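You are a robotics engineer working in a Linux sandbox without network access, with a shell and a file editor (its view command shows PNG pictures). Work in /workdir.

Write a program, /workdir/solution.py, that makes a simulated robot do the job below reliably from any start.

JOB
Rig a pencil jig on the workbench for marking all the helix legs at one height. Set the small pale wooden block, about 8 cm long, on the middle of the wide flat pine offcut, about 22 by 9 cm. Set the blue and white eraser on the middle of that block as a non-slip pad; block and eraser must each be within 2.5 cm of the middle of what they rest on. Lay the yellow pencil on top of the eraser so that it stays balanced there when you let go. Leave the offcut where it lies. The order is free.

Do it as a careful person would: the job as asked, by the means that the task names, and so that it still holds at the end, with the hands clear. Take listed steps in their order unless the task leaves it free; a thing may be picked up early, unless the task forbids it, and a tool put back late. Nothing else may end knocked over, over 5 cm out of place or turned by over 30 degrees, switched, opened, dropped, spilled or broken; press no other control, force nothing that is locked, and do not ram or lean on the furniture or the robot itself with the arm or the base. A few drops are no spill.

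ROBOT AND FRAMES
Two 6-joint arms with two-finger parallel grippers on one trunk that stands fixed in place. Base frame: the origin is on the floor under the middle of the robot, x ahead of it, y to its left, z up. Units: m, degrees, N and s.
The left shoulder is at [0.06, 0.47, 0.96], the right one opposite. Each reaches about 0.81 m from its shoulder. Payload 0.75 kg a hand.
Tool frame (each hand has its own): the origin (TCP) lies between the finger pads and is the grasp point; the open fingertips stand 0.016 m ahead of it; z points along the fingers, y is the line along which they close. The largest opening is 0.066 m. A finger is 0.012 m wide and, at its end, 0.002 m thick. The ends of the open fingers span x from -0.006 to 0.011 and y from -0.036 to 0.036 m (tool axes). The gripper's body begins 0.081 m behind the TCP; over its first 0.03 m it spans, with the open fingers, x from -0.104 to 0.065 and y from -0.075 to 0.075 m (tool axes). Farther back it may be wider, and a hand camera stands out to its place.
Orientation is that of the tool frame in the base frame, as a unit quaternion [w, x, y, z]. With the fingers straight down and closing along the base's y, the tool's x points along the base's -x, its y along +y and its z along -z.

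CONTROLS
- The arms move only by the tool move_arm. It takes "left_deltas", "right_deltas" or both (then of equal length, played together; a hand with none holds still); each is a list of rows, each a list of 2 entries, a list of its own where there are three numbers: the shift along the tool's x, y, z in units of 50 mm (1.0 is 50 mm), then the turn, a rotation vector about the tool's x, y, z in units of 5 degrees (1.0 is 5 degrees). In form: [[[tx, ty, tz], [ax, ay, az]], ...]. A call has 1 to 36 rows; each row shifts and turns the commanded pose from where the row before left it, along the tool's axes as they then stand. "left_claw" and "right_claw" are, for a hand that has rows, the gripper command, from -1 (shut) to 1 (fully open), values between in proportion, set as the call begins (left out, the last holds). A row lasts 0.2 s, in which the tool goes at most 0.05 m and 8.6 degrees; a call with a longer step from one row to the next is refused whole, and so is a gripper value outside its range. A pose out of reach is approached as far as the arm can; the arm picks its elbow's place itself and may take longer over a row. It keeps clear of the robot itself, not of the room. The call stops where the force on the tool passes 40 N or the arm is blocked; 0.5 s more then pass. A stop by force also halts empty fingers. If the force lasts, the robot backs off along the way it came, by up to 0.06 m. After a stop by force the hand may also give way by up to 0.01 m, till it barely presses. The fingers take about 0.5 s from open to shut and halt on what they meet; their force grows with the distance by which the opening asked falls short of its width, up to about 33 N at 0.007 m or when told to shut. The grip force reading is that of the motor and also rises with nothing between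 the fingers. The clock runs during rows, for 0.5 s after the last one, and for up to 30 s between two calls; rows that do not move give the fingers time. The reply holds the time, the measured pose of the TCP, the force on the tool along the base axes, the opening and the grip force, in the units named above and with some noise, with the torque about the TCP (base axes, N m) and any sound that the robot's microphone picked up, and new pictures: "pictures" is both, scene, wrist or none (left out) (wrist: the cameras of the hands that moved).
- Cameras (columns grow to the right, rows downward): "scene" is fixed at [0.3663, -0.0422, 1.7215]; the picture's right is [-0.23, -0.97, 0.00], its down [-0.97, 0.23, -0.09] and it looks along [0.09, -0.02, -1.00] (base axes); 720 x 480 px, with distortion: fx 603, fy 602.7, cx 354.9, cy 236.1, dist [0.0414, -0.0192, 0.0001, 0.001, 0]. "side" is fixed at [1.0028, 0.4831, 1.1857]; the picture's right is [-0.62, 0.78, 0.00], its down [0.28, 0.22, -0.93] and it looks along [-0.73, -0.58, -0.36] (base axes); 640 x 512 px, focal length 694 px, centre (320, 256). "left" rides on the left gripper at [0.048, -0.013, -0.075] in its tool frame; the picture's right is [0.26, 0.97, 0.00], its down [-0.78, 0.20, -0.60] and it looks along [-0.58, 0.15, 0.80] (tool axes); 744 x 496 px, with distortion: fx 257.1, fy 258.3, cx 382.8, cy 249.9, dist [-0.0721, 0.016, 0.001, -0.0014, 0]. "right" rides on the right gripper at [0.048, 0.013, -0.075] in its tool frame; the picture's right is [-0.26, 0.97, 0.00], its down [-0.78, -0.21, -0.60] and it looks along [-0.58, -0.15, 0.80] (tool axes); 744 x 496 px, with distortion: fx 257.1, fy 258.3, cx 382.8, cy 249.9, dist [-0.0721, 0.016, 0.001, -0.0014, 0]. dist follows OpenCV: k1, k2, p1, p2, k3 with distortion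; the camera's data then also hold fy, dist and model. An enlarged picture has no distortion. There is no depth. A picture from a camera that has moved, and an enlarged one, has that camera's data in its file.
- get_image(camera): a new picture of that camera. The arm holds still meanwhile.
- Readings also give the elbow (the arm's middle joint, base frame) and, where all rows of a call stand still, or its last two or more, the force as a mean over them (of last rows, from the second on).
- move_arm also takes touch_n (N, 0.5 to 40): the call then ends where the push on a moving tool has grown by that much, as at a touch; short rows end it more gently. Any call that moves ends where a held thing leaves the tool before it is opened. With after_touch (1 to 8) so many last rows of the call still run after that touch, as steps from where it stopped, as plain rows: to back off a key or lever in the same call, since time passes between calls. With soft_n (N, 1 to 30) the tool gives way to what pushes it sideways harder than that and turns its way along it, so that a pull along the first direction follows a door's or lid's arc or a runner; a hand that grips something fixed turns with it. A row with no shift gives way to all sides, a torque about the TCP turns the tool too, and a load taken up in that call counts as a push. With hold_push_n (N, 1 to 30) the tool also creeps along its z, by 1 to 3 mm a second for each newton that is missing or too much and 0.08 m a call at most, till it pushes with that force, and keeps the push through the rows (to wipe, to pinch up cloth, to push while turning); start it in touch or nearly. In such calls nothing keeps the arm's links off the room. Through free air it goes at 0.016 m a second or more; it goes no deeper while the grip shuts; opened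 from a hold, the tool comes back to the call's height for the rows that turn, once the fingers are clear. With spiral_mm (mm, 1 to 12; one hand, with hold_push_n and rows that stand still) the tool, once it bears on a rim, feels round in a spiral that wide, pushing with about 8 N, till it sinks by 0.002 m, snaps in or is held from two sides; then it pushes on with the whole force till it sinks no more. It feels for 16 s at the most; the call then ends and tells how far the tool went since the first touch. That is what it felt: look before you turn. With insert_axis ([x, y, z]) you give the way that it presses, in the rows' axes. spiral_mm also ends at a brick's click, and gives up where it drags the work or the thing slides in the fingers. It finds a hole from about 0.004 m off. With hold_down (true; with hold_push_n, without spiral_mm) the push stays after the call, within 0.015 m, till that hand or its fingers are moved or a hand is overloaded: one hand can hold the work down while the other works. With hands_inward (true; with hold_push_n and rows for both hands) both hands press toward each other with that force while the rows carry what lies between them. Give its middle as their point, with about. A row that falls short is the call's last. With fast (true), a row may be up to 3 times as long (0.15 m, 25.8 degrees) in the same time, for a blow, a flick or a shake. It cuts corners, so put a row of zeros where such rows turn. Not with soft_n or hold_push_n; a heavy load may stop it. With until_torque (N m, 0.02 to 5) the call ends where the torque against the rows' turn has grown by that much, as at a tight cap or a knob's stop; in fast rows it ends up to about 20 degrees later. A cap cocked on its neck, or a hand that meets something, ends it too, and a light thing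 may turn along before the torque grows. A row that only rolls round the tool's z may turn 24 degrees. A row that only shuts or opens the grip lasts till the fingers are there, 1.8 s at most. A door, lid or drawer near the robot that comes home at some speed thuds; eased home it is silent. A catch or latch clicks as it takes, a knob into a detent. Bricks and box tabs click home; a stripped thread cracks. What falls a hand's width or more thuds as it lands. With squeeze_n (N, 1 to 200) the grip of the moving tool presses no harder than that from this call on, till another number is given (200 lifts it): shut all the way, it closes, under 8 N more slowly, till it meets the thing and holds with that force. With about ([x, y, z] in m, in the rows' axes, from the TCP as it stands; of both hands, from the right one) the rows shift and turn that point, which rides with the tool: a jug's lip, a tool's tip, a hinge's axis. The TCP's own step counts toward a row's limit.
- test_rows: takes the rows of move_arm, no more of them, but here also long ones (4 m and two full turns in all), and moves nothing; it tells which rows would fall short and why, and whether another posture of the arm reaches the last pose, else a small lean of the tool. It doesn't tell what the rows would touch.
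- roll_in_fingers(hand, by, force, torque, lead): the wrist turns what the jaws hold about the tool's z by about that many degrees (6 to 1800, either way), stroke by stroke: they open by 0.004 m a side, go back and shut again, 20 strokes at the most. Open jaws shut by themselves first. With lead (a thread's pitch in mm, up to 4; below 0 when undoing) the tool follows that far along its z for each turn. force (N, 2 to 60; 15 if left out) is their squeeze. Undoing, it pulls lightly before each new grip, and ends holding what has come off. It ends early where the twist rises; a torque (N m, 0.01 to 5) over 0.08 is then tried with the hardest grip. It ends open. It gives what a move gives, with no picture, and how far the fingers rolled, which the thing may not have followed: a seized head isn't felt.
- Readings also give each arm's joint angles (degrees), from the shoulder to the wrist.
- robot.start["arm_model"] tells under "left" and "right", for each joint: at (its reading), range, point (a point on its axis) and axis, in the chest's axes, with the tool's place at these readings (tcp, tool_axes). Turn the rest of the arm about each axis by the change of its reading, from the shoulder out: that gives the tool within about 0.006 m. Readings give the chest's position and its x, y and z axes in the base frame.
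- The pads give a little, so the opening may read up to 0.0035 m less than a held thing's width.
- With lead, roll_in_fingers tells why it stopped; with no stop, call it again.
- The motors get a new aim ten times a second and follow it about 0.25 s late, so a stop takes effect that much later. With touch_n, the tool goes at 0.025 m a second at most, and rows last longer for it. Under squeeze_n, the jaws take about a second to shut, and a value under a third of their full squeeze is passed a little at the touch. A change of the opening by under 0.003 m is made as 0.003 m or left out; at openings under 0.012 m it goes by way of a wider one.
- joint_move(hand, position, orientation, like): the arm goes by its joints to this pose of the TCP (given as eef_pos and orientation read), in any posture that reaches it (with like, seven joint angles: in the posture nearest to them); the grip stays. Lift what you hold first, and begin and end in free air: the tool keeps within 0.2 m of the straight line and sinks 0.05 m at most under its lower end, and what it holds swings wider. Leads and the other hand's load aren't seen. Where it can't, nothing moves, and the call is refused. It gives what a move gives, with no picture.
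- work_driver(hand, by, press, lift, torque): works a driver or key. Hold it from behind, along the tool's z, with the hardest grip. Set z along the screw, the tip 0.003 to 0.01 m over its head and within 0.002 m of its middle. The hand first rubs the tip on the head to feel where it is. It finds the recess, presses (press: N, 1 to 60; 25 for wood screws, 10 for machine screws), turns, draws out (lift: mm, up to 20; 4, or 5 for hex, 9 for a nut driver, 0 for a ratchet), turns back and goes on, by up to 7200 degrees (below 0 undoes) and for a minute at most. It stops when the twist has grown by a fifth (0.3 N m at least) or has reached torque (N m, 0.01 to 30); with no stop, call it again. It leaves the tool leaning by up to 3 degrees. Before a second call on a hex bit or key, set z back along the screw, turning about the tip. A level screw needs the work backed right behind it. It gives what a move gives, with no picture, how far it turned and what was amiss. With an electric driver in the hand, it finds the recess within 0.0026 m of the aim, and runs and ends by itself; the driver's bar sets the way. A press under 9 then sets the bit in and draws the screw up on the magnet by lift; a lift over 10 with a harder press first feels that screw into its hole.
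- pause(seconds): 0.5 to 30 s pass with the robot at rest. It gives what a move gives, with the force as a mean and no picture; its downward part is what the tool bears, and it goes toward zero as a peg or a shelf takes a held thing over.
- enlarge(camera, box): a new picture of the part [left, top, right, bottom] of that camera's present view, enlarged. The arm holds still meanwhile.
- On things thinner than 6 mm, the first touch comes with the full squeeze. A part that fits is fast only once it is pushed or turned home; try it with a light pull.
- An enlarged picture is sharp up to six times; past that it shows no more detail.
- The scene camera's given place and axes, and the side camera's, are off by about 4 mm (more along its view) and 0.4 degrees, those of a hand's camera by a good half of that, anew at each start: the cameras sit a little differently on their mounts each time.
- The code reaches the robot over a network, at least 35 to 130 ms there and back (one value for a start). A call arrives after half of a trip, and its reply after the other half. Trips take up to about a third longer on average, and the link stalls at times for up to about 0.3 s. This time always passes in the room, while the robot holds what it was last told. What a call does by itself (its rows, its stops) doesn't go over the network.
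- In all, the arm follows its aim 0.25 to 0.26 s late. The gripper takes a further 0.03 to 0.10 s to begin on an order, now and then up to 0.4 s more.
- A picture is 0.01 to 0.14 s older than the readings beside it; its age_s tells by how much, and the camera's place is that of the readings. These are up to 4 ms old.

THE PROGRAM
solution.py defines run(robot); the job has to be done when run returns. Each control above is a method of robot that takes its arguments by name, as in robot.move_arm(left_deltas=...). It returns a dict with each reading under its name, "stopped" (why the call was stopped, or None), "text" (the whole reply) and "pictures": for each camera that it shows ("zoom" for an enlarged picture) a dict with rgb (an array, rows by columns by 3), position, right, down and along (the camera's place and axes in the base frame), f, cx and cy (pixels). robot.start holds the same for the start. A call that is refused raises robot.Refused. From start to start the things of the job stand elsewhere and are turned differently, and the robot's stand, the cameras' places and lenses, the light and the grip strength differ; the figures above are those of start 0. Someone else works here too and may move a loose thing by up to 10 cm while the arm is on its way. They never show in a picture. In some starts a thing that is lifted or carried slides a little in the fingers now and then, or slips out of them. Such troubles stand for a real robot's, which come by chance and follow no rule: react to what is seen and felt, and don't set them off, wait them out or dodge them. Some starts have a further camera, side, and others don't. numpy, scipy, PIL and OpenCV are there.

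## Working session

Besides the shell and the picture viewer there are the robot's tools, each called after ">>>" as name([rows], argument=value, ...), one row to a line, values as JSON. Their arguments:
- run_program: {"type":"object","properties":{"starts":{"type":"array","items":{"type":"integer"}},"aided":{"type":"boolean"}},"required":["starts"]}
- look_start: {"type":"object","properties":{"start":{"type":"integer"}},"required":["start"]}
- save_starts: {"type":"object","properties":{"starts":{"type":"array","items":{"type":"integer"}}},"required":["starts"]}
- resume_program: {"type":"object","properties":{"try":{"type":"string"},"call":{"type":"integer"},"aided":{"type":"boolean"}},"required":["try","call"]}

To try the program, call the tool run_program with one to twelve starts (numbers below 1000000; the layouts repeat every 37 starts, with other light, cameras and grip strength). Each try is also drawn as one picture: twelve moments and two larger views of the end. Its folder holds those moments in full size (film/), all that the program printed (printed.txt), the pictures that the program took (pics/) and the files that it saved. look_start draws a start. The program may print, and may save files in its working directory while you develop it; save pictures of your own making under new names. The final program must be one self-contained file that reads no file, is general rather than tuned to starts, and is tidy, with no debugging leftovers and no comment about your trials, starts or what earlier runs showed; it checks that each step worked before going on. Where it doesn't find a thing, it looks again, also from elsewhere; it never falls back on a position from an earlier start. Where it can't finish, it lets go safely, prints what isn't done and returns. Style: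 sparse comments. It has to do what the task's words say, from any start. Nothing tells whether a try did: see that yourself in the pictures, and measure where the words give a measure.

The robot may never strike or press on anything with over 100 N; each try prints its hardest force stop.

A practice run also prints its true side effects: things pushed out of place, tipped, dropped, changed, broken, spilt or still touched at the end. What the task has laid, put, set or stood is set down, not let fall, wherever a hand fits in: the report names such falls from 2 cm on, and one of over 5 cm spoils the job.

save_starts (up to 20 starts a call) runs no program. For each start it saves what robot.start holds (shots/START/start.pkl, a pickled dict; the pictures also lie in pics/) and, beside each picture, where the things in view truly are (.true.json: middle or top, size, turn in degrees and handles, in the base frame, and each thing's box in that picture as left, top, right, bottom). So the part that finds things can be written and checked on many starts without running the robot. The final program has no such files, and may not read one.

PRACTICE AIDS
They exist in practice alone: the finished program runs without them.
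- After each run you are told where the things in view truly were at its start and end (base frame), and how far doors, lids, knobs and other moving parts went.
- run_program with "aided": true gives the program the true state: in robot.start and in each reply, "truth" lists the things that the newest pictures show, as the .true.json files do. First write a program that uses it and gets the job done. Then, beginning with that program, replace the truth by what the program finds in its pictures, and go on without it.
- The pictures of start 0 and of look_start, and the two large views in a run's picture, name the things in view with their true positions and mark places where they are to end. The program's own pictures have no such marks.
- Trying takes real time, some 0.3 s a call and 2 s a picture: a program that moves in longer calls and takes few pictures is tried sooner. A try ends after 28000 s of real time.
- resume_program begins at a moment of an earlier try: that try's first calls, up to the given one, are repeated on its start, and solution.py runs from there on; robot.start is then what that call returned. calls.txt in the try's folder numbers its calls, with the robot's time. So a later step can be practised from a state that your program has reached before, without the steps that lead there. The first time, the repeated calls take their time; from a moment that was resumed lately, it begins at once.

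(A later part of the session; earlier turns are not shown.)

```bash
cd /workdir && cp dev/final_023.py solution.py; grep -v "  try \|  find \|  guess " runs/025_start165/log.txt | sed -n 40,260p | cut -c1-200
```

```text
[37 47]   ease -0.4 [-0.03 -1.57  0.13 -0.21 -0.25  0.29] [9.9, -4.4, -2.3]
[38 48]   ease -0.3 [-0.01 -1.67  0.04 -0.34 -0.1   0.41] [10.2, -5.6, -3.7]
[38 48]   release [ 3.2 -1.5 -1.8]
[39 48]   true before release block [0.611, 0.133, 0.839] [0.076, 0.038, 0.038]
[41 52]   go left err [0.7 0.2 0.4] reach 0.529 lag [ 0.08 -2.15 -0.46  0.62  0.03 -0.52] sag [ 0.04 -0.87 -0.14  0.6  -0.2  -0.89] [-0.7, 0.0, -7.7] 0.0546
[41 52] PLACED block err [-5.   2.  -1.5] yaw -8.0
[42 54]   go left err [ 0.4  1.6 -0.1] reach 0.542 lag [-0.08 -2.03 -0.73  0.63  0.16 -0.6 ] sag [-0.01 -0.89 -0.09  0.7  -0.14 -0.64] [-2.1, 1.0, -9.1] 0.0546
[43 57]   go left err [-0.5  0.9  6.7] reach 0.337 lag [-0.2  -0.76  0.13  0.68  0.28 -0.25] sag [-0.1  -0.82 -0.33  0.75 -0.01 -0.69] [12.8, 1.4, 2.5] 0.0546
[45 57] SURVEY offcut [0.608 0.13  0.81 ] 16 on bench [2, -5, 1] | block [0.612 0.128 0.838] -23 on offcut [1, -5, 0] | eraser [ 0.62  -0.145  0.806] 361 on bench [1, -4, 0] | pencil [0.596 0.332 0.80
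[45 57]   cost 13.235940296312878
[45 57] PLAN eraser right heading 1 skew -0 tilt 37 0.056 -> [ 0.51 -0.02  0.8 ] 90.0 False cross -67
[47 65]   go right err [-0.6  0.2  5.4] reach 0.540 lag [ 0.21  0.62 -0.47 -0.67  0.12  0.31] sag [ 0.  -0.7  0.   0.   0.   0. ] [-16.9, -13.3, -0.6] 0.0561
[48 65] LOOK eraser rot [-2.8 -1.7  1.5] t [-1.4  3.5 -0.2] off 0.71 blo nan pen nan era 0.60 
[49 68]   go right err [-1.2  1.2 -2.9] reach 0.543 lag [-0.23  0.42  0.11 -1.22 -0.89  0.36] sag [ 0.05 -0.33 -0.07 -0.52 -0.03  0.19] [-17.5, -12.0, 1.6] 0.0561
[50 68] LOOK eraser rot [-3.2 -1.5  1.1] t [-1.7  5.8  1.6] off nan blo nan pen nan era 0.59 
[51 70]   go right err [ 0.6 -0.5 -2.1] reach 0.542 lag [-0.16  0.53  0.32 -0.51 -0.27 -0.13] sag [-0.07 -0.62  0.28 -1.07 -0.72  0.36] [3.6, 3.7, 5.3] 0.0561
[52 70] LOOK eraser rot [-3.3 -1.6  1. ] t [-1.6  6.4  1.4] off nan blo nan pen nan era 0.56 
[53 72]   go right err [ 0.1 -0.1 -1.3] reach 0.541 lag [ 0.01  0.45  0.32 -0.79 -0.37  0.33] sag [-0.05 -0.69  0.06 -0.65 -0.34 -0.01] [-2.1, -1.7, 3.6] 0.0561
[54 72] LOOK eraser rot [-3.3 -2.   1. ] t [-2.   6.7  1.5] off nan blo nan pen nan era 0.57 
[55 73]   lower [ 0.5  0.3 25.8] [ 0.    0.66  0.29 -0.86 -0.19  0.43] [-0.7, -0.1, 5.4]
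[56 73]   lower [ 0.2  0.1 22. ] [ 0.01  0.48  0.34 -0.88 -0.21  0.54] [-3.4, -1.9, 3.8]
[57 74]   lower [ 0.6  0.5 21.3] [ 0.02  0.54  0.43 -0.92 -0.17  0.59] [0.5, 0.8, 5.7]
[58 75]   lower [ 0.9  0.1 20.6] [ 0.06  0.69  0.32 -0.77 -0.11  0.51] [4.4, 2.9, 6.4]
[59 76]   lower [ 0.7  0.2 18.7] [-0.    0.66  0.41 -0.63 -0.31  0.3 ] [3.7, 1.9, 4.7]
[60 76]   lower [ 0.8  0.3 17.1] [-0.02  0.68  0.38 -0.45 -0.26  0.15] [4.7, 2.4, 5.8]
[61 77]   lower [ 0.5  0.2 15.6] [ 0.02  0.77  0.32 -0.71 -0.28  0.62] [-5.6, -5.6, 7.0]
[62 78]   lower [ 0.6  0.3 15.6] [-0.01  0.94  0.34 -0.64 -0.42  0.49] [-7.3, -4.0, 8.1]
[63 79]   lower [ 0.6  0.4 15.5] [-0.01  1.1   0.39 -0.79 -0.61  0.68] [-10.5, -8.5, 10.8]
[64 80]   lower [ 0.8  0.6 15.5] [-0.02  1.22  0.57 -0.96 -0.91  0.8 ] [-13.5, -9.0, 12.9]
[64 80]   contact -0.4
[65 80]   ease -1.3 [-0.06 -1.11  0.28 -0.6  -0.27  0.02] [-2.7, -2.4, -2.3]
[66 81]   ease -1.2 [-0.06 -1.31  0.51 -0.88 -0.51  0.17] [-7.7, -7.5, -3.2]
[67 82]   ease -0.6 [-0.05 -1.41  0.58 -0.99 -0.56  0.42] [-8.4, -5.9, -3.1]
[68 82]   ease -0.3 [-0.05 -1.54  0.69 -1.16 -0.78  0.74] [-6.9, -6.1, -4.1]
[69 85]   grip 0.0212 [2.  2.6 0.3]
[70 88]   go right err [ 0.4  0.4 -1.8] reach 0.551 lag [-0.09 -2.4   0.03 -0.41 -0.32 -0.19] sag [-0.03 -0.77  0.06 -0.64 -0.26  0.21] [0.2, -0.8, -8.6] 0.0212
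[71 92]   go right err [ 2.  -0.8  2.5] reach 0.566 lag [-0.19  0.2   0.35  0.19 -0.36 -0.55] sag [-0.06 -1.13  0.28 -0.56 -0.4  -0.07] [-22.0, -15.0, -1.9] 0.0212
[72 92] LOOK None rot [-1.9 -2.9  2.4] t [-5.5  1.9 -3.6] off 0.69 blo 0.53 pen nan held [  4.4  -3.  -10.9] [0.062 0.022 0.012]
[73 96]   go right err [-0.9  0.6  0.6] reach 0.552 lag [-0.02  0.63  0.15 -0.06  0.16 -0.19] sag [-0.04 -1.05  0.56  0.04 -0.48 -0.43] [4.1, 1.8, 5.0] 0.0212
[74 96] LOOK None rot [-4.  -1.3  3.4] t [-6.2 -1.4 10.6] off 0.48 blo nan pen 0.43 held [  4.5  -3.7 -11.5] [0.062 0.022 0.012]
[75 97]   go right err [-1.1 -0.  -4.2] reach 0.548 lag [-0.31 -2.36  0.7   0.03 -0.1  -0.36] sag [-0.12 -0.61  0.08 -0.11  0.01 -0.21] [14.1, 11.3, -7.9] 0.0212
[76 98]   lower [ 0.   0.2 33.1] [-0.31  0.3   0.76  0.19 -0.22 -0.31] [3.9, 2.7, 4.5]
[77 99]   lower [ 0.4  0.1 32.2] [-0.29  0.43  0.71  0.18 -0.17 -0.46] [3.8, 1.7, 5.1]
[78 100]   lower [-0.5 -0.1 29.8] [-0.29  0.5   0.48  0.03 -0.19 -0.43] [0.8, 0.8, 4.6]
[79 100]   lower [-0.2 -0.2 28.3] [-0.27  0.54  0.43 -0.04 -0.14 -0.35] [1.6, 1.3, 5.3]
[80 101]   lower [ 0.1 -0.1 26.4] [-0.26  0.48  0.58  0.01 -0.24 -0.42] [3.5, 2.4, 5.6]
[81 102]   lower [-0.2 -0.3 23.7] [-0.24  0.42  0.55 -0.06 -0.31 -0.53] [-0.6, -0.1, 4.9]
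[82 103]   lower [-0.4 -0.3 20.8] [-0.29  0.36  0.49  0.03 -0.19 -0.48] [-6.8, -4.7, 4.1]
[83 104]   lower [-0.4 -0.6 18.1] [-0.23  0.17  0.76  0.09 -0.56 -0.6 ] [-4.6, -2.7, 4.9]
[84 104]   lower [-0.9 -0.6 16.4] [-0.3   0.37  0.41  0.09 -0.29 -0.54] [-5.1, -2.8, 4.2]
[85 105]   lower [-0.4 -0.7 14.9] [-0.21  0.29  0.65  0.   -0.56 -0.44] [-4.0, -2.6, 5.3]
[86 106]   lower [ 0.1 -1.3 12.8] [-0.13  0.24  0.68 -0.01 -0.63 -0.38] [-3.7, -3.5, 5.2]
[87 106]   lower [ 0.2 -1.  11.9] [-0.16  0.3   0.82  0.15 -0.77 -0.68] [-10.7, -7.9, 6.4]
[88 107]   lower [ 0.9 -0.5 11.6] [-0.16  0.4   0.88  0.08 -0.71 -0.75] [-8.0, -5.7, 7.4]
[89 108]   lower [ 2.4  0.1 11.4] [-0.14  0.47  0.97 -0.05 -0.47 -0.54] [2.6, 1.0, 8.0]
[90 109]   lower [ 2.9  0.3 11.1] [-0.12  0.66  0.88 -0.16 -0.36 -0.53] [-0.4, 0.0, 8.4]
[90 109]   contact -13.4
Trouble: the eraser doesn't come to rest where it should.
[91 112]   go right err [ 0.1 -0.3  0.5] reach 0.558 lag [-0.13 -2.44  0.24  0.03 -0.36  0.08] sag [-0.15 -1.13  0.3  -0.12 -0.16 -0.24] [-0.1, -0.3, -8.2] 0.021
[92 116]   go right err [-2.1 -0.2 -0.2] reach 0.551 lag [ 0.04 -1.95  0.03 -0.5   0.26  0.27] sag [-0.15 -1.2   0.5   0.06 -0.38 -0.04] [16.8, 13.4, -4.7] 0.021
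[93 118]   go right err [-1.2  1.5  0.6] reach 0.541 lag [-0.07  0.62 -0.07 -0.45  0.41  0.08] sag [-0.12 -0.91 -0.02 -0.35  0.09  0.15] [1.5, 1.9, 5.2] 0.021
[94 119]   lower [-1.2  1.6 44.1] [-0.1   0.62  0.17 -0.69  0.    0.26] [0.5, 2.1, 5.2]
[95 120]   lower [-1.1  1.6 42. ] [-0.13  0.64  0.11 -0.49  0.14  0.06] [2.6, 1.8, 5.2]
[96 121]   lower [-0.9  1.5 39.7] [-0.12  0.58  0.14 -0.47  0.2   0.05] [1.7, 2.4, 4.9]
[97 121]   lower [-0.9  1.6 38. ] [-0.13  0.59  0.27 -0.71  0.06  0.28] [-0.1, 0.9, 4.4]
[98 122]   lower [-0.9  1.8 35.2] [-0.2   0.46  0.38 -0.57 -0.02  0.15] [-0.9, 0.7, 5.1]
[99 123]   lower [-0.9  1.6 33.8] [-0.17  0.66 -0.03 -0.32  0.46  0.09] [3.1, 3.4, 6.0]
[100 124]   lower [-0.8  1.6 32. ] [-0.18  0.68 -0.01 -0.35  0.45  0.13] [3.1, 3.6, 4.8]
[101 124]   lower [-1.2  1.3 29.9] [-0.2   0.79 -0.23 -0.26  0.56  0.02] [2.6, 3.7, 4.2]
[102 125]   lower [-1.3  1.  26.3] [-0.19  0.58 -0.09 -0.43  0.44  0.18] [-8.8, -7.3, 5.9]
[103 126]   lower [-1.1  0.7 26.3] [-0.22  0.71  0.1  -0.54  0.    0.17] [-11.0, -9.5, 6.0]
[104 127]   lower [-0.8  0.8 26. ] [-0.25  0.79  0.32 -0.65 -0.33  0.38] [-12.4, -8.7, 8.3]
[105 128]   lower [-0.5  0.8 25.7] [-0.21  0.96  0.27 -0.88 -0.25  0.71] [-14.6, -9.7, 8.6]
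[105 128]   contact 1.3
[106 128]   ease -1.9 [-0.21 -1.07  0.05 -0.44 -0.08  0.12] [-5.1, -2.7, -2.1]
[107 129]   ease -1.7 [-0.1  -1.2   0.15 -0.73 -0.17  0.47] [7.9, 6.7, -3.9]
[108 130]   ease -1.7 [-0.05 -1.27  0.03 -0.85  0.02  0.65] [-2.8, -1.0, -3.5]
[109 131]   ease -1.4 [-0.1  -1.41  0.15 -0.82 -0.37  0.59] [0.2, -0.8, -4.4]
[110 132]   ease -0.4 [-0.07 -1.53  0.18 -0.42 -0.12  0.18] [13.3, 10.1, -5.0]
[111 132]   ease -0.4 [-0.06 -1.62  0.11 -0.5   0.01  0.2 ] [6.3, 5.8, -3.9]
[112 133]   ease -0.2 [-0.08 -1.76  0.16 -0.49 -0.07  0.08] [6.3, 5.0, -6.1]
[112 133]   release [ 0.7 -0.6  2.4]
[113 133]   true before release eraser [0.62, -0.141, 0.809] [0.062, 0.022, 0.012]
[115 137]   go right err [ 0.1  0.4 -0.6] reach 0.543 lag [-0.03 -2.12 -0.33 -0.48  0.26 -0.28] sag [-0.19 -0.65 -0.29 -0.32  0.38  0.03] [-1.1, -0.1, -9.2] 0.038
[116 139]   go right err [-1.4 -0.5  0.2] reach 0.561 lag [-0.08 -1.67 -1.3  -0.14  0.8  -0.47] sag [-0.19 -0.85 -0.08 -0.51  0.21 -0.16] [-0.7, 0.1, -9.2] 0.038
[117 142]   go right err [-1.  -0.2  7. ] reach 0.337 lag [ 0.49 -0.68 -0.25 -1.3   0.39  0.58] sag [-0.22 -0.58 -0.9  -0.29  0.63 -0.35] [12.9, -2.1, 1.3] 0.038
[119 142] SURVEY offcut [0.608 0.13  0.81 ] 16 on bench [2, -5, 1] | block [0.612 0.129 0.838] -23 on offcut [1, -4, 0] | eraser [ 0.621 -0.145  0.806] 361 on bench [1, -4, 0] | pencil [0.596 0.332 0.
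[119 142]   cost 13.531093482453365
[119 142] PLAN eraser right heading 1 skew 0 tilt 37 0.056 -> [ 0.51 -0.02  0.8 ] 90.0 False cross -67
[121 151]   go right err [ 2.7 -1.1  9.7] reach 0.540 lag [ 0.1   0.4  -0.08 -0.56 -0.26  0.11] sag [-0.22 -0.58 -0.9  -0.29  0.63 -0.35] [-9.5, -8.1, 1.4] 0.0561
[122 151] LOOK eraser rot [-2.7 -1.4  1.4] t [-0.6  3.4  0.4] off 0.72 blo nan pen nan era 0.61 
[123 153]   go right err [ 0.9  0.9 -1.9] reach 0.543 lag [-0.32  0.27  0.1  -0.18 -0.62 -0.24] sag [-0.06 -0.42 -0.17 -0.41 -0.09 -0.01] [-18.5, -12.0, 1.8] 0.0561
[124 153] LOOK eraser rot [-3.6 -1.5  1.5] t [-1.8  6.2  1.6] off 0.24 blo nan pen nan era 0.59 
[125 155]   go right err [ 0.9  0.  -2.4] reach 0.540 lag [ 0.01  0.18  0.9  -1.07 -0.41  0.67] sag [-0.16 -0.75  0.23 -0.29 -0.45 -0.12] [-0.5, 0.2, 6.4] 0.0561
[126 155] LOOK eraser rot [-3.6 -1.6  1.7] t [-1.9  6.7  1.2] off nan blo nan pen nan era 0.57 
[127 157]   go right err [-0.8  0.2  0.9] reach 0.539 lag [ 0.03  0.55  0.58 -0.83 -0.36  0.63] sag [-0.05 -0.95  0.5  -0.92 -0.32  0.55] [3.8, 1.8, 5.4] 0.0561
[128 157] LOOK eraser rot [-3.8 -2.   2.1] t [-2.6  7.   1.4] off nan blo nan pen nan era 0.57 
[129 158]   lower [-0.9 -0.3 24. ] [-0.01  0.35  0.61 -0.92 -0.44  0.58] [-3.3, -2.3, 4.9]
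[130 159]   lower [-0.6  0.1 22.1] [-0.04  0.25  0.8  -0.98 -0.49  0.75] [-1.4, -1.3, 5.1]
[131 159]   lower [-0.8  0.1 20.8] [-0.07  0.34  0.76 -0.97 -0.54  0.73] [-2.1, -2.7, 5.7]
[132 160]   lower [-0.5  0.1 19. ] [-0.07  0.31  0.87 -1.   -0.6   0.78] [0.2, -0.8, 5.2]
[133 161]   lower [-0.6  0.1 18.2] [-0.08  0.56  0.5  -0.76 -0.22  0.37] [4.2, 2.5, 5.4]
[134 162]   lower [-0.4  0.3 15.8] [-0.11  0.45  0.61 -0.72 -0.22  0.33] [2.9, 2.3, 4.8]
[135 162]   lower [-0.3  0.4 15.3] [-0.13  0.55  0.69 -0.82 -0.39  0.45] [0.7, 1.8, 7.2]
[136 163]   lower [-0.1  0.3 15.3] [-0.12  0.73  0.76 -0.99 -0.59  0.67] [-1.9, -0.7, 8.1]
[137 164]   lower [ 0.   0.5 15.2] [-0.18  0.91  0.71 -0.84 -0.65  0.56] [-0.4, 2.5, 11.8]
[137 164]   contact -0.7
[138 165]   ease -2.1 [-0.21 -1.07  0.4  -0.58 -0.26  0.55] [-4.4, -2.9, -1.5]
[139 165]   ease -1.9 [-0.2  -1.21  0.51 -0.73 -0.45  0.5 ] [1.0, 0.7, -2.7]
[140 166]   ease -1.8 [-0.21 -1.33  0.53 -0.82 -0.47  0.31] [2.9, 2.7, -4.4]
[141 167]   ease -1.8 [-0.18 -1.42  0.44 -0.95 -0.3   0.49] [-0.4, 2.0, -4.1]
[142 168]   ease -0.8 [-0.17 -1.46  0.31 -0.36 -0.02  0.02] [9.5, 7.6, -3.9]
[143 168]   ease -0.9 [-0.16 -1.61  0.44 -0.87 -0.2   0.33] [1.3, 0.9, -5.4]
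[144 169]   ease -1.0 [-0.19 -1.79  0.56 -0.96 -0.42  0.43] [4.6, 3.1, -6.7]
[145 170]   ease -0.3 [-0.22 -1.9   0.58 -0.4  -0.55 -0.07] [10.5, 7.8, -5.5]
[146 172]   grip 0.0212 [ 0.8  0.6 -0.5]
[147 175]   go right err [ 0.1 -1.3 -3.9] reach 0.548 lag [-0.13 -2.12 -0.62 -0.24  0.44 -0.08] sag [-0.1  -0.72  0.31 -0.78 -0.24  0.53] [0.1, -0.2, -8.7] 0.0212
[148 180]   go right err [-0.7 -1.2  1.3] reach 0.566 lag [-0.23  0.82 -1.02  0.05  0.45 -0.03] sag [-0.05 -0.85 -0.22 -0.39  0.27  0.04] [-22.1, -14.7, -1.9] 0.021
[149 180] LOOK None rot [-1.8 -2.7  2.2] t [-4.3  3.2 -4.5] off 0.69 blo 0.55 pen nan held [  5.8  -2.7 -11.7] [0.062 0.022 0.012]
[150 183]   go right err [1.3 1.3 0.2] reach 0.554 lag [ 0.07  0.27  0.92  0.32 -0.54 -0.48] sag [-0.07 -0.43 -0.62 -0.1   0.28  0.07] [0.4, -0.5, 5.4] 0.021
[151 183] LOOK None rot [-4.1 -0.9  3.4] t [-4.5 -0.6 11. ] off 0.54 blo nan pen 0.45 held [  5.5  -4.4 -12.2] [0.062 0.022 0.012]
[152 184]   go right err [-1.5  0.1 -4.2] reach 0.550 lag [-0.34 -2.32  0.78  0.31 -0.44 -0.59] sag [-0.08 -0.76  0.52  0.17 -0.37 -0.36] [22.3, 16.6, -5.6] 0.021
[153 185]   lower [-1.  -0.7 31.2] [-0.18  0.25  0.6  -0.07 -0.42  0.07] [5.6, 3.8, 3.4]
[154 186]   lower [-0.8 -1.2 29.8] [-0.21  0.5   0.27  0.09 -0.11 -0.1 ] [4.5, 3.2, 4.4]
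[155 187]   lower [-0.3 -1.  29.1] [-0.21  0.66  0.17  0.01  0.07 -0.19] [3.8, 2.5, 5.4]
[156 188]   lower [-0.8 -1.5 26.4] [-0.22  0.57  0.29  0.28 -0.22 -0.55] [-7.3, -4.7, 3.5]
[157 188]   lower [-0.6 -1.5 24.8] [-0.21  0.71  0.01  0.05  0.08 -0.37] [-1.4, -1.7, 4.9]
[158 189]   lower [-0.7 -1.3 22.1] [-0.24  0.5   0.37  0.3  -0.25 -0.62] [-2.7, -2.5, 4.7]
[159 190]   lower [-0.9 -1.5 20. ] [-0.21  0.5   0.27  0.14 -0.27 -0.48] [-4.9, -3.8, 4.7]
[160 191]   lower [-1.4 -1.7 15.6] [-0.23  0.27  0.31  0.19 -0.31 -0.5 ] [-11.1, -8.4, 4.4]
[161 191]   lower [-1.  -1.4 15.5] [-0.23  0.39  0.42  0.21 -0.44 -0.53] [-5.8, -4.3, 4.4]
[162 192]   lower [-1.  -1.4 13.2] [-0.24  0.37  0.4   0.25 -0.4  -0.65] [-7.3, -6.3, 5.2]
[163 193]   lower [-0.7 -1.3 11.9] [-0.23  0.34  0.55  0.29 -0.54 -0.66] [-7.8, -5.9, 5.0]
[164 194]   lower [-0.3 -0.8 11.9] [-0.21  0.49  0.58  0.12 -0.57 -0.61] [-10.2, -7.5, 6.7]
[165 194]   lower [ 0.  -0.2 11.8] [-0.28  0.7   0.52  0.2  -0.43 -0.73] [-10.7, -8.3, 7.7]
[165 194]   contact -13.1
Trouble: the eraser doesn't come to rest where it should.
[166 197]   go right err [ 1.1  0.2 -0.7] reach 0.559 lag [-0.28 -2.71  0.72  0.34 -0.5  -0.32] sag [-0.18 -1.08  0.44  0.16 -0.31 -0.47] [-0.1, 0.0, -7.4] 0.021
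[167 202]   go right err [-1.7  0.   0.4] reach 0.548 lag [ 0.04 -2.37  0.85 -0.47 -0.29  0.06] sag [-0.18 -1.47  0.85  0.36 -0.52 -0.44] [17.3, 12.7, -4.8] 0.021
[168 204]   go right err [-2.6 -0.1  1.2] reach 0.538 lag [ 0.02  0.72 -0.15 -0.61  0.08  0.23] sag [-0.12 -1.27  0.61 -0.32 -0.46 -0.06] [-1.8, -1.3, 4.9] 0.021
[169 205]   lower [-2.8 -0.5 42.2] [ 0.06  0.55 -0.06 -0.84 -0.27  0.56] [-7.7, -6.3, 3.8]
[170 205]   lower [-3.4 -0.3 40.1] [-0.03  0.54 -0.02 -0.81 -0.48  0.4 ] [-9.2, -8.2, 5.0]
[171 206]   lower [-2.9  0.  37.7] [-0.01  0.41  0.15 -0.89 -0.45  0.6 ] [-9.6, -7.7, 3.7]
[172 207]   lower [-2.9  0.2 35.2] [-0.02  0.39  0.12 -0.91 -0.35  0.71] [-11.3, -8.2, 3.9]
[173 208]   lower [-2.5  0.3 33.3] [-0.01  0.33  0.22 -0.97 -0.37  0.8 ] [-10.3, -8.2, 4.4]
[174 208]   lower [-2.8  0.5 32.3] [-0.05  0.46  0.13 -1.01 -0.42  0.83] [-11.5, -8.2, 5.5]
[175 209]   lower [-2.5  0.7 30.5] [-0.06  0.42  0.23 -1.05 -0.52  0.79] [-9.9, -7.7, 4.9]
[176 210]   lower [-2.5  0.7 28.3] [-0.05  0.39  0.24 -1.25 -0.57  0.97] [-12.3, -8.6, 3.9]
[177 211]   lower [-2.1  1.  27.9] [-0.05  0.55  0.09 -1.11 -0.38  0.84] [-9.3, -7.2, 5.2]
[178 212]   lower [-1.8  1.2 27.7] [-0.06  0.71  0.01 -1.06 -0.37  0.96] [-14.6, -10.9, 5.9]
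[179 212]   lower [-0.9  1.6 27.3] [-0.07  0.72  0.24 -1.1  -0.57  0.99] [-9.1, -7.0, 6.7]
[180 213]   lower [-0.6  1.9 26.8] [-0.06  0.89  0.09 -1.12 -0.39  1.12] [-15.2, -11.5, 7.5]
[181 214]   lower [ 0.6  2.3 26.8] [-0.04  0.94  0.25 -1.1  -0.39  1.07] [-11.2, -9.2, 7.3]
[182 215]   lower [ 1.6  2.5 26.6] [-0.04  1.03  0.3  -0.88 -0.38  0.61] [-13.5, -10.1, 9.3]
[182 215]   contact 1.8
[183 215]   ease -1.3 [-0.12 -1.07  0.38 -0.28 -0.32 -0.11] [-3.0, -2.3, -2.1]
[184 216]   ease -1.4 [-0.09 -1.17  0.37 -0.55 -0.32  0.35] [-2.8, -2.7, -2.4]
[185 217]   ease -1.1 [-0.12 -1.27  0.36 -0.51 -0.38  0.19] [-0.3, 0.4, -2.3]
[186 218]   ease -1.0 [-0.1  -1.33  0.24 -0.6  -0.24  0.23] [1.1, -0.2, -4.6]
[187 218]   ease -1.2 [-0.09 -1.44  0.23 -0.77 -0.35  0.25] [1.1, 0.1, -4.7]
[188 219]   ease -0.9 [-0.12 -1.64  0.43 -0.6  -0.69  0.1 ] [4.7, 3.1, -4.9]
[189 220]   ease 0.1 [-0.07 -1.7   0.4  -0.25 -0.58 -0.24] [6.0, 3.6, -4.8]
[189 220]   release [2.4 1.9 3.2]
[190 220]   true before release eraser [0.623, -0.14, 0.808] [0.062, 0.022, 0.012]
[192 224]   go right err [ 0.5 -0.3 -2.2] reach 0.544 lag [ 0.04 -2.18 -0.14 -0.52 -0.07 -0.13] sag [-0.13 -0.55 -0.09 -0.46 -0.03  0.11] [-0.1, -2.0, -8.9] 0.038
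[193 226]   go right err [-1.5  0.2 -0.1] reach 0.561 lag [-0.03 -1.92 -0.73 -0.51  0.12  0.01] sag [-0.1  -0.9   0.12 -0.59 -0.15 -0.01] [-0.8, 0.1, -9.3] 0.038
[194 230]   go right err [-2.8 -3.5  4.9] reach 0.337 lag [ 1.27 -0.7  -0.2  -1.54  0.11  1.69] sag [-0.14 -0.75 -0.33 -0.63 -0.05  0.07] [13.2, -2.6, 2.4] 0.038
[196 230] SURVEY offcut [0.608 0.13  0.81 ] 16 on bench [2, -5, 1] | block [0.612 0.128 0.838] -23 on offcut [1, -5, 0] | eraser [ 0.624 -0.145  0.806] 2 on bench [1, -4, 0] | pencil [0.596 0.332 0.80
[196 230]   cost 14.045199856337016
[196 230] PLAN eraser right heading 2 skew 0 tilt 43 0.056 -> [ 0.51 -0.02  0.8 ] 90.0 False cross -67
[198 237]   go right err [1.9 0.2 9.1] reach 0.525 lag [ 0.04  0.36  0.1  -0.87 -0.52  0.48] sag [-0.14 -0.75 -0.33 -0.63 -0.05  0.07] [-14.2, -12.9, 0.6] 0.0561
[199 237] LOOK eraser rot [-3.2 -0.9  1.4] t [-1.7  5.1  2.7] off 0.76 blo nan pen nan era 0.63 
[200 240]   go right err [-0.3  0.8 -3.3] reach 0.529 lag [-0.31  0.43 -0.27 -0.89 -0.29  0.01] sag [-0.12 -0.51  0.17 -0.72 -0.43  0.36] [-16.2, -11.8, 3.5] 0.0561
[201 240] LOOK eraser rot [-4.  -1.2  1.8] t [-2.8  7.8  2.5] off 0.46 blo nan pen nan era 0.58 
[202 242]   go right err [ 0.4 -0.5 -1.2] reach 0.526 lag [-0.13  0.47  0.39 -0.23 -0.17 -0.05] sag [-0.15 -0.69  0.13 -0.74 -0.25  0.13] [0.6, -1.0, 5.3] 0.0561
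[203 242] LOOK eraser rot [-4.  -1.3  1.8] t [-2.9  8.   1.9] off nan blo nan pen nan era 0.56 
[204 244]   go right err [-0.2 -0.4 -1.3] reach 0.526 lag [-0.13  0.31  0.64 -0.44 -0.69  0.18] sag [-0.13 -0.75  0.05 -0.34 -0.1  -0.05] [-4.3, -2.7, 6.1] 0.0561
[205 244] LOOK eraser rot [-4.  -1.7  1.7] t [-2.9  8.1  2.3] off nan blo nan pen nan era 0.56 
[206 245]   lower [-0.9  0.4 23.6] [-0.26  0.32  0.65 -0.36 -0.69 -0.15] [-2.0, -2.5, 4.4]
[207 246]   lower [-1.1  0.3 21.7] [-0.22  0.39  0.56 -0.67 -0.59  0.21] [-5.2, -3.7, 4.8]
[208 247]   lower [-1.4  0.6 20.3] [-0.26  0.47  0.5  -0.75 -0.58  0.49] [-2.4, -2.1, 5.3]
[209 247]   lower [-1.2  0.6 17.8] [-0.24  0.35  0.66 -1.   -0.67  0.74] [-3.9, -3.7, 5.2]
[210 248]   lower [-1.5  0.8 15.3] [-0.26  0.31  0.7  -1.3  -0.7   0.85] [-4.8, -3.4, 5.6]
[211 249]   lower [-1.2  0.9 15. ] [-0.28  0.43  0.76 -1.3  -0.82  0.91] [-5.4, -3.1, 6.0]
[212 250]   lower [-1.1  1.6 14.8] [-0.35  0.55  0.8  -1.23 -0.89  0.73] [-7.2, -4.4, 8.3]
[213 250]   lower [-0.7  2.  14.8] [-0.42  0.67  0.83 -0.92 -0.97  0.49] [-4.9, -2.0, 9.1]
[213 250]   contact -1.0
[214 251]   ease -1.8 [-0.24 -1.29  0.48 -0.01 -0.5  -0.44] [3.7, 3.9, -1.9]
[215 252]   ease -1.9 [-0.23 -1.39  0.44 -0.28 -0.43 -0.24] [-1.1, -1.5, -2.5]
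[216 253]   ease -2.0 [-0.18 -1.4   0.24 -0.56 -0.21  0.17] [-1.3, -1.1, -4.8]
[217 254]   ease -1.9 [-0.21 -1.55  0.39 -0.85 -0.51  0.37] [4.6, 4.1, -4.7]
[218 254]   ease -1.5 [-0.24 -1.67  0.37 -0.59 -0.4  -0.01] [1.2, 1.4, -4.7]
[219 255]   ease -1.3 [-0.23 -1.82  0.45 -0.68 -0.44  0.08] [8.7, 7.8, -7.1]
[220 256]   ease -1.9 [-0.18 -1.88  0.31 -1.25 -0.28  0.75] [-1.5, -1.6, -5.5]
[221 256]   ease -0.2 [-0.2  -2.    0.41 -0.38 -0.2  -0.07] [17.3, 13.5, -7.3]
[222 259]   grip 0.0212 [-0.7  2.9 -0.6]
[223 261]   go right err [-0.7  1.  -1.9] reach 0.535 lag [-0.15 -2.22 -0.3  -0.65 -0.03 -0.13] sag [-0.17 -0.87  0.24 -0.31 -0.52  0.06] [0.1, -0.9, -9.3] 0.0212
[224 267]   go right err [ 1.7 -0.5  1.1] reach 0.553 lag [-0.41  0.28  0.27  0.64 -0.14 -1.08] sag [-0.16 -0.95  0.1  -0.61 -0.2  -0.01] [-16.2, -9.8, -0.5] 0.021
[225 267] LOOK None rot [-2.1 -3.1  2.6] t [-6.1  3.  -5.5] off 0.73 blo 0.57 pen nan held [  6.6  -3.3 -14.3] [0.062 0.022 0.012]
[226 270]   go right err [-0.8 -0.5  0.7] reach 0.541 lag [-0.05  0.7  -0.05 -0.17  0.13 -0.17] sag [-0.25 -0.96  0.44  0.49 -0.26 -0.96] [1.3, -0.3, 5.1] 0.021
[227 270] LOOK None rot [-2.8 -1.6  3.6] t [-5.9 -0.7  2.3] off nan blo nan pen 0.44 held [  6.9  -5.3 -14.5] [0.062 0.022 0.012]
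[228 272]   go right err [ 0.1 -0.7 -1.8] reach 0.538 lag [-0.24  0.46  0.4  -0.37 -0.07 -0.17] sag [-0.21 -0.54 -0.1  -0.02  0.08 -0.29] [-2.6, -0.6, 4.0] 0.021
[229 272]   lower [-0.6 -1.2 31.7] [-0.22  0.47  0.37  0.13 -0.35 -0.59] [-5.3, -3.6, 3.7]
[230 273]   lower [-1.  -1.5 29.6] [-0.2   0.49  0.36  0.25 -0.48 -0.63] [-6.4, -3.8, 4.9]
[231 274]   lower [-1.1 -1.3 28.4] [-0.2   0.55  0.39  0.31 -0.54 -0.74] [-12.2, -9.6, 6.2]
[232 275]   lower [-0.9 -0.9 27.8] [-0.15  0.65  0.36  0.02 -0.55 -0.46] [-8.3, -6.4, 5.6]
[233 275]   lower [-0.5 -0.5 26.5] [-0.17  0.64  0.55  0.25 -0.59 -0.72] [-9.1, -6.2, 7.2]
[234 276]   lower [-0.6 -0.9 22.3] [-0.15  0.47  0.46  0.21 -0.43 -0.8 ] [-14.1, -10.0, 5.6]
[235 277]   lower [-0.3 -0.6 22. ] [-0.12  0.58  0.53  0.2  -0.52 -0.79] [-12.0, -9.2, 7.1]
[236 278]   lower [ 0.  -0.4 21.9] [-0.09  0.73  0.58  0.19 -0.61 -0.77] [-6.5, -6.0, 6.5]
[237 278]   lower [ 0.9  0.2 21.6] [-0.1   0.86  0.58  0.12 -0.39 -0.7 ] [0.1, -1.0, 6.8]
[238 279]   lower [ 1.2  0.6 21.6] [-0.07  0.98  0.69  0.06 -0.55 -0.79] [-2.5, -3.0, 8.2]
[238 279]   contact -3.1
[239 280]   ease -1.6 [-0.08 -1.01  0.05 -0.35  0.05 -0.07] [-3.1, -2.6, -2.9]
[240 281]   ease -1.5 [-0.13 -1.09  0.07 -0.05  0.06 -0.42] [-6.4, -4.0, -3.6]
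[241 281]   ease -1.4 [-0.11 -1.27  0.22  0.11 -0.16 -0.45] [-3.0, -2.3, -3.7]
[242 282]   ease -0.5 [-0.14 -1.33  0.19 -0.05 -0.   -0.34] [-4.1, -2.3, -3.5]
[243 283]   ease -0.4 [-0.13 -1.46  0.25  0.09 -0.13 -0.48] [2.3, 0.8, -6.1]
[244 284]   ease 0.0 [-0.13 -1.59  0.28 -0.04 -0.25 -0.37] [8.8, 5.0, -4.8]
[244 284]   release [ 0.9  1.3 -1.8]
[245 284]   true before release eraser [0.511, -0.022, 0.808] [0.062, 0.022, 0.012]
```

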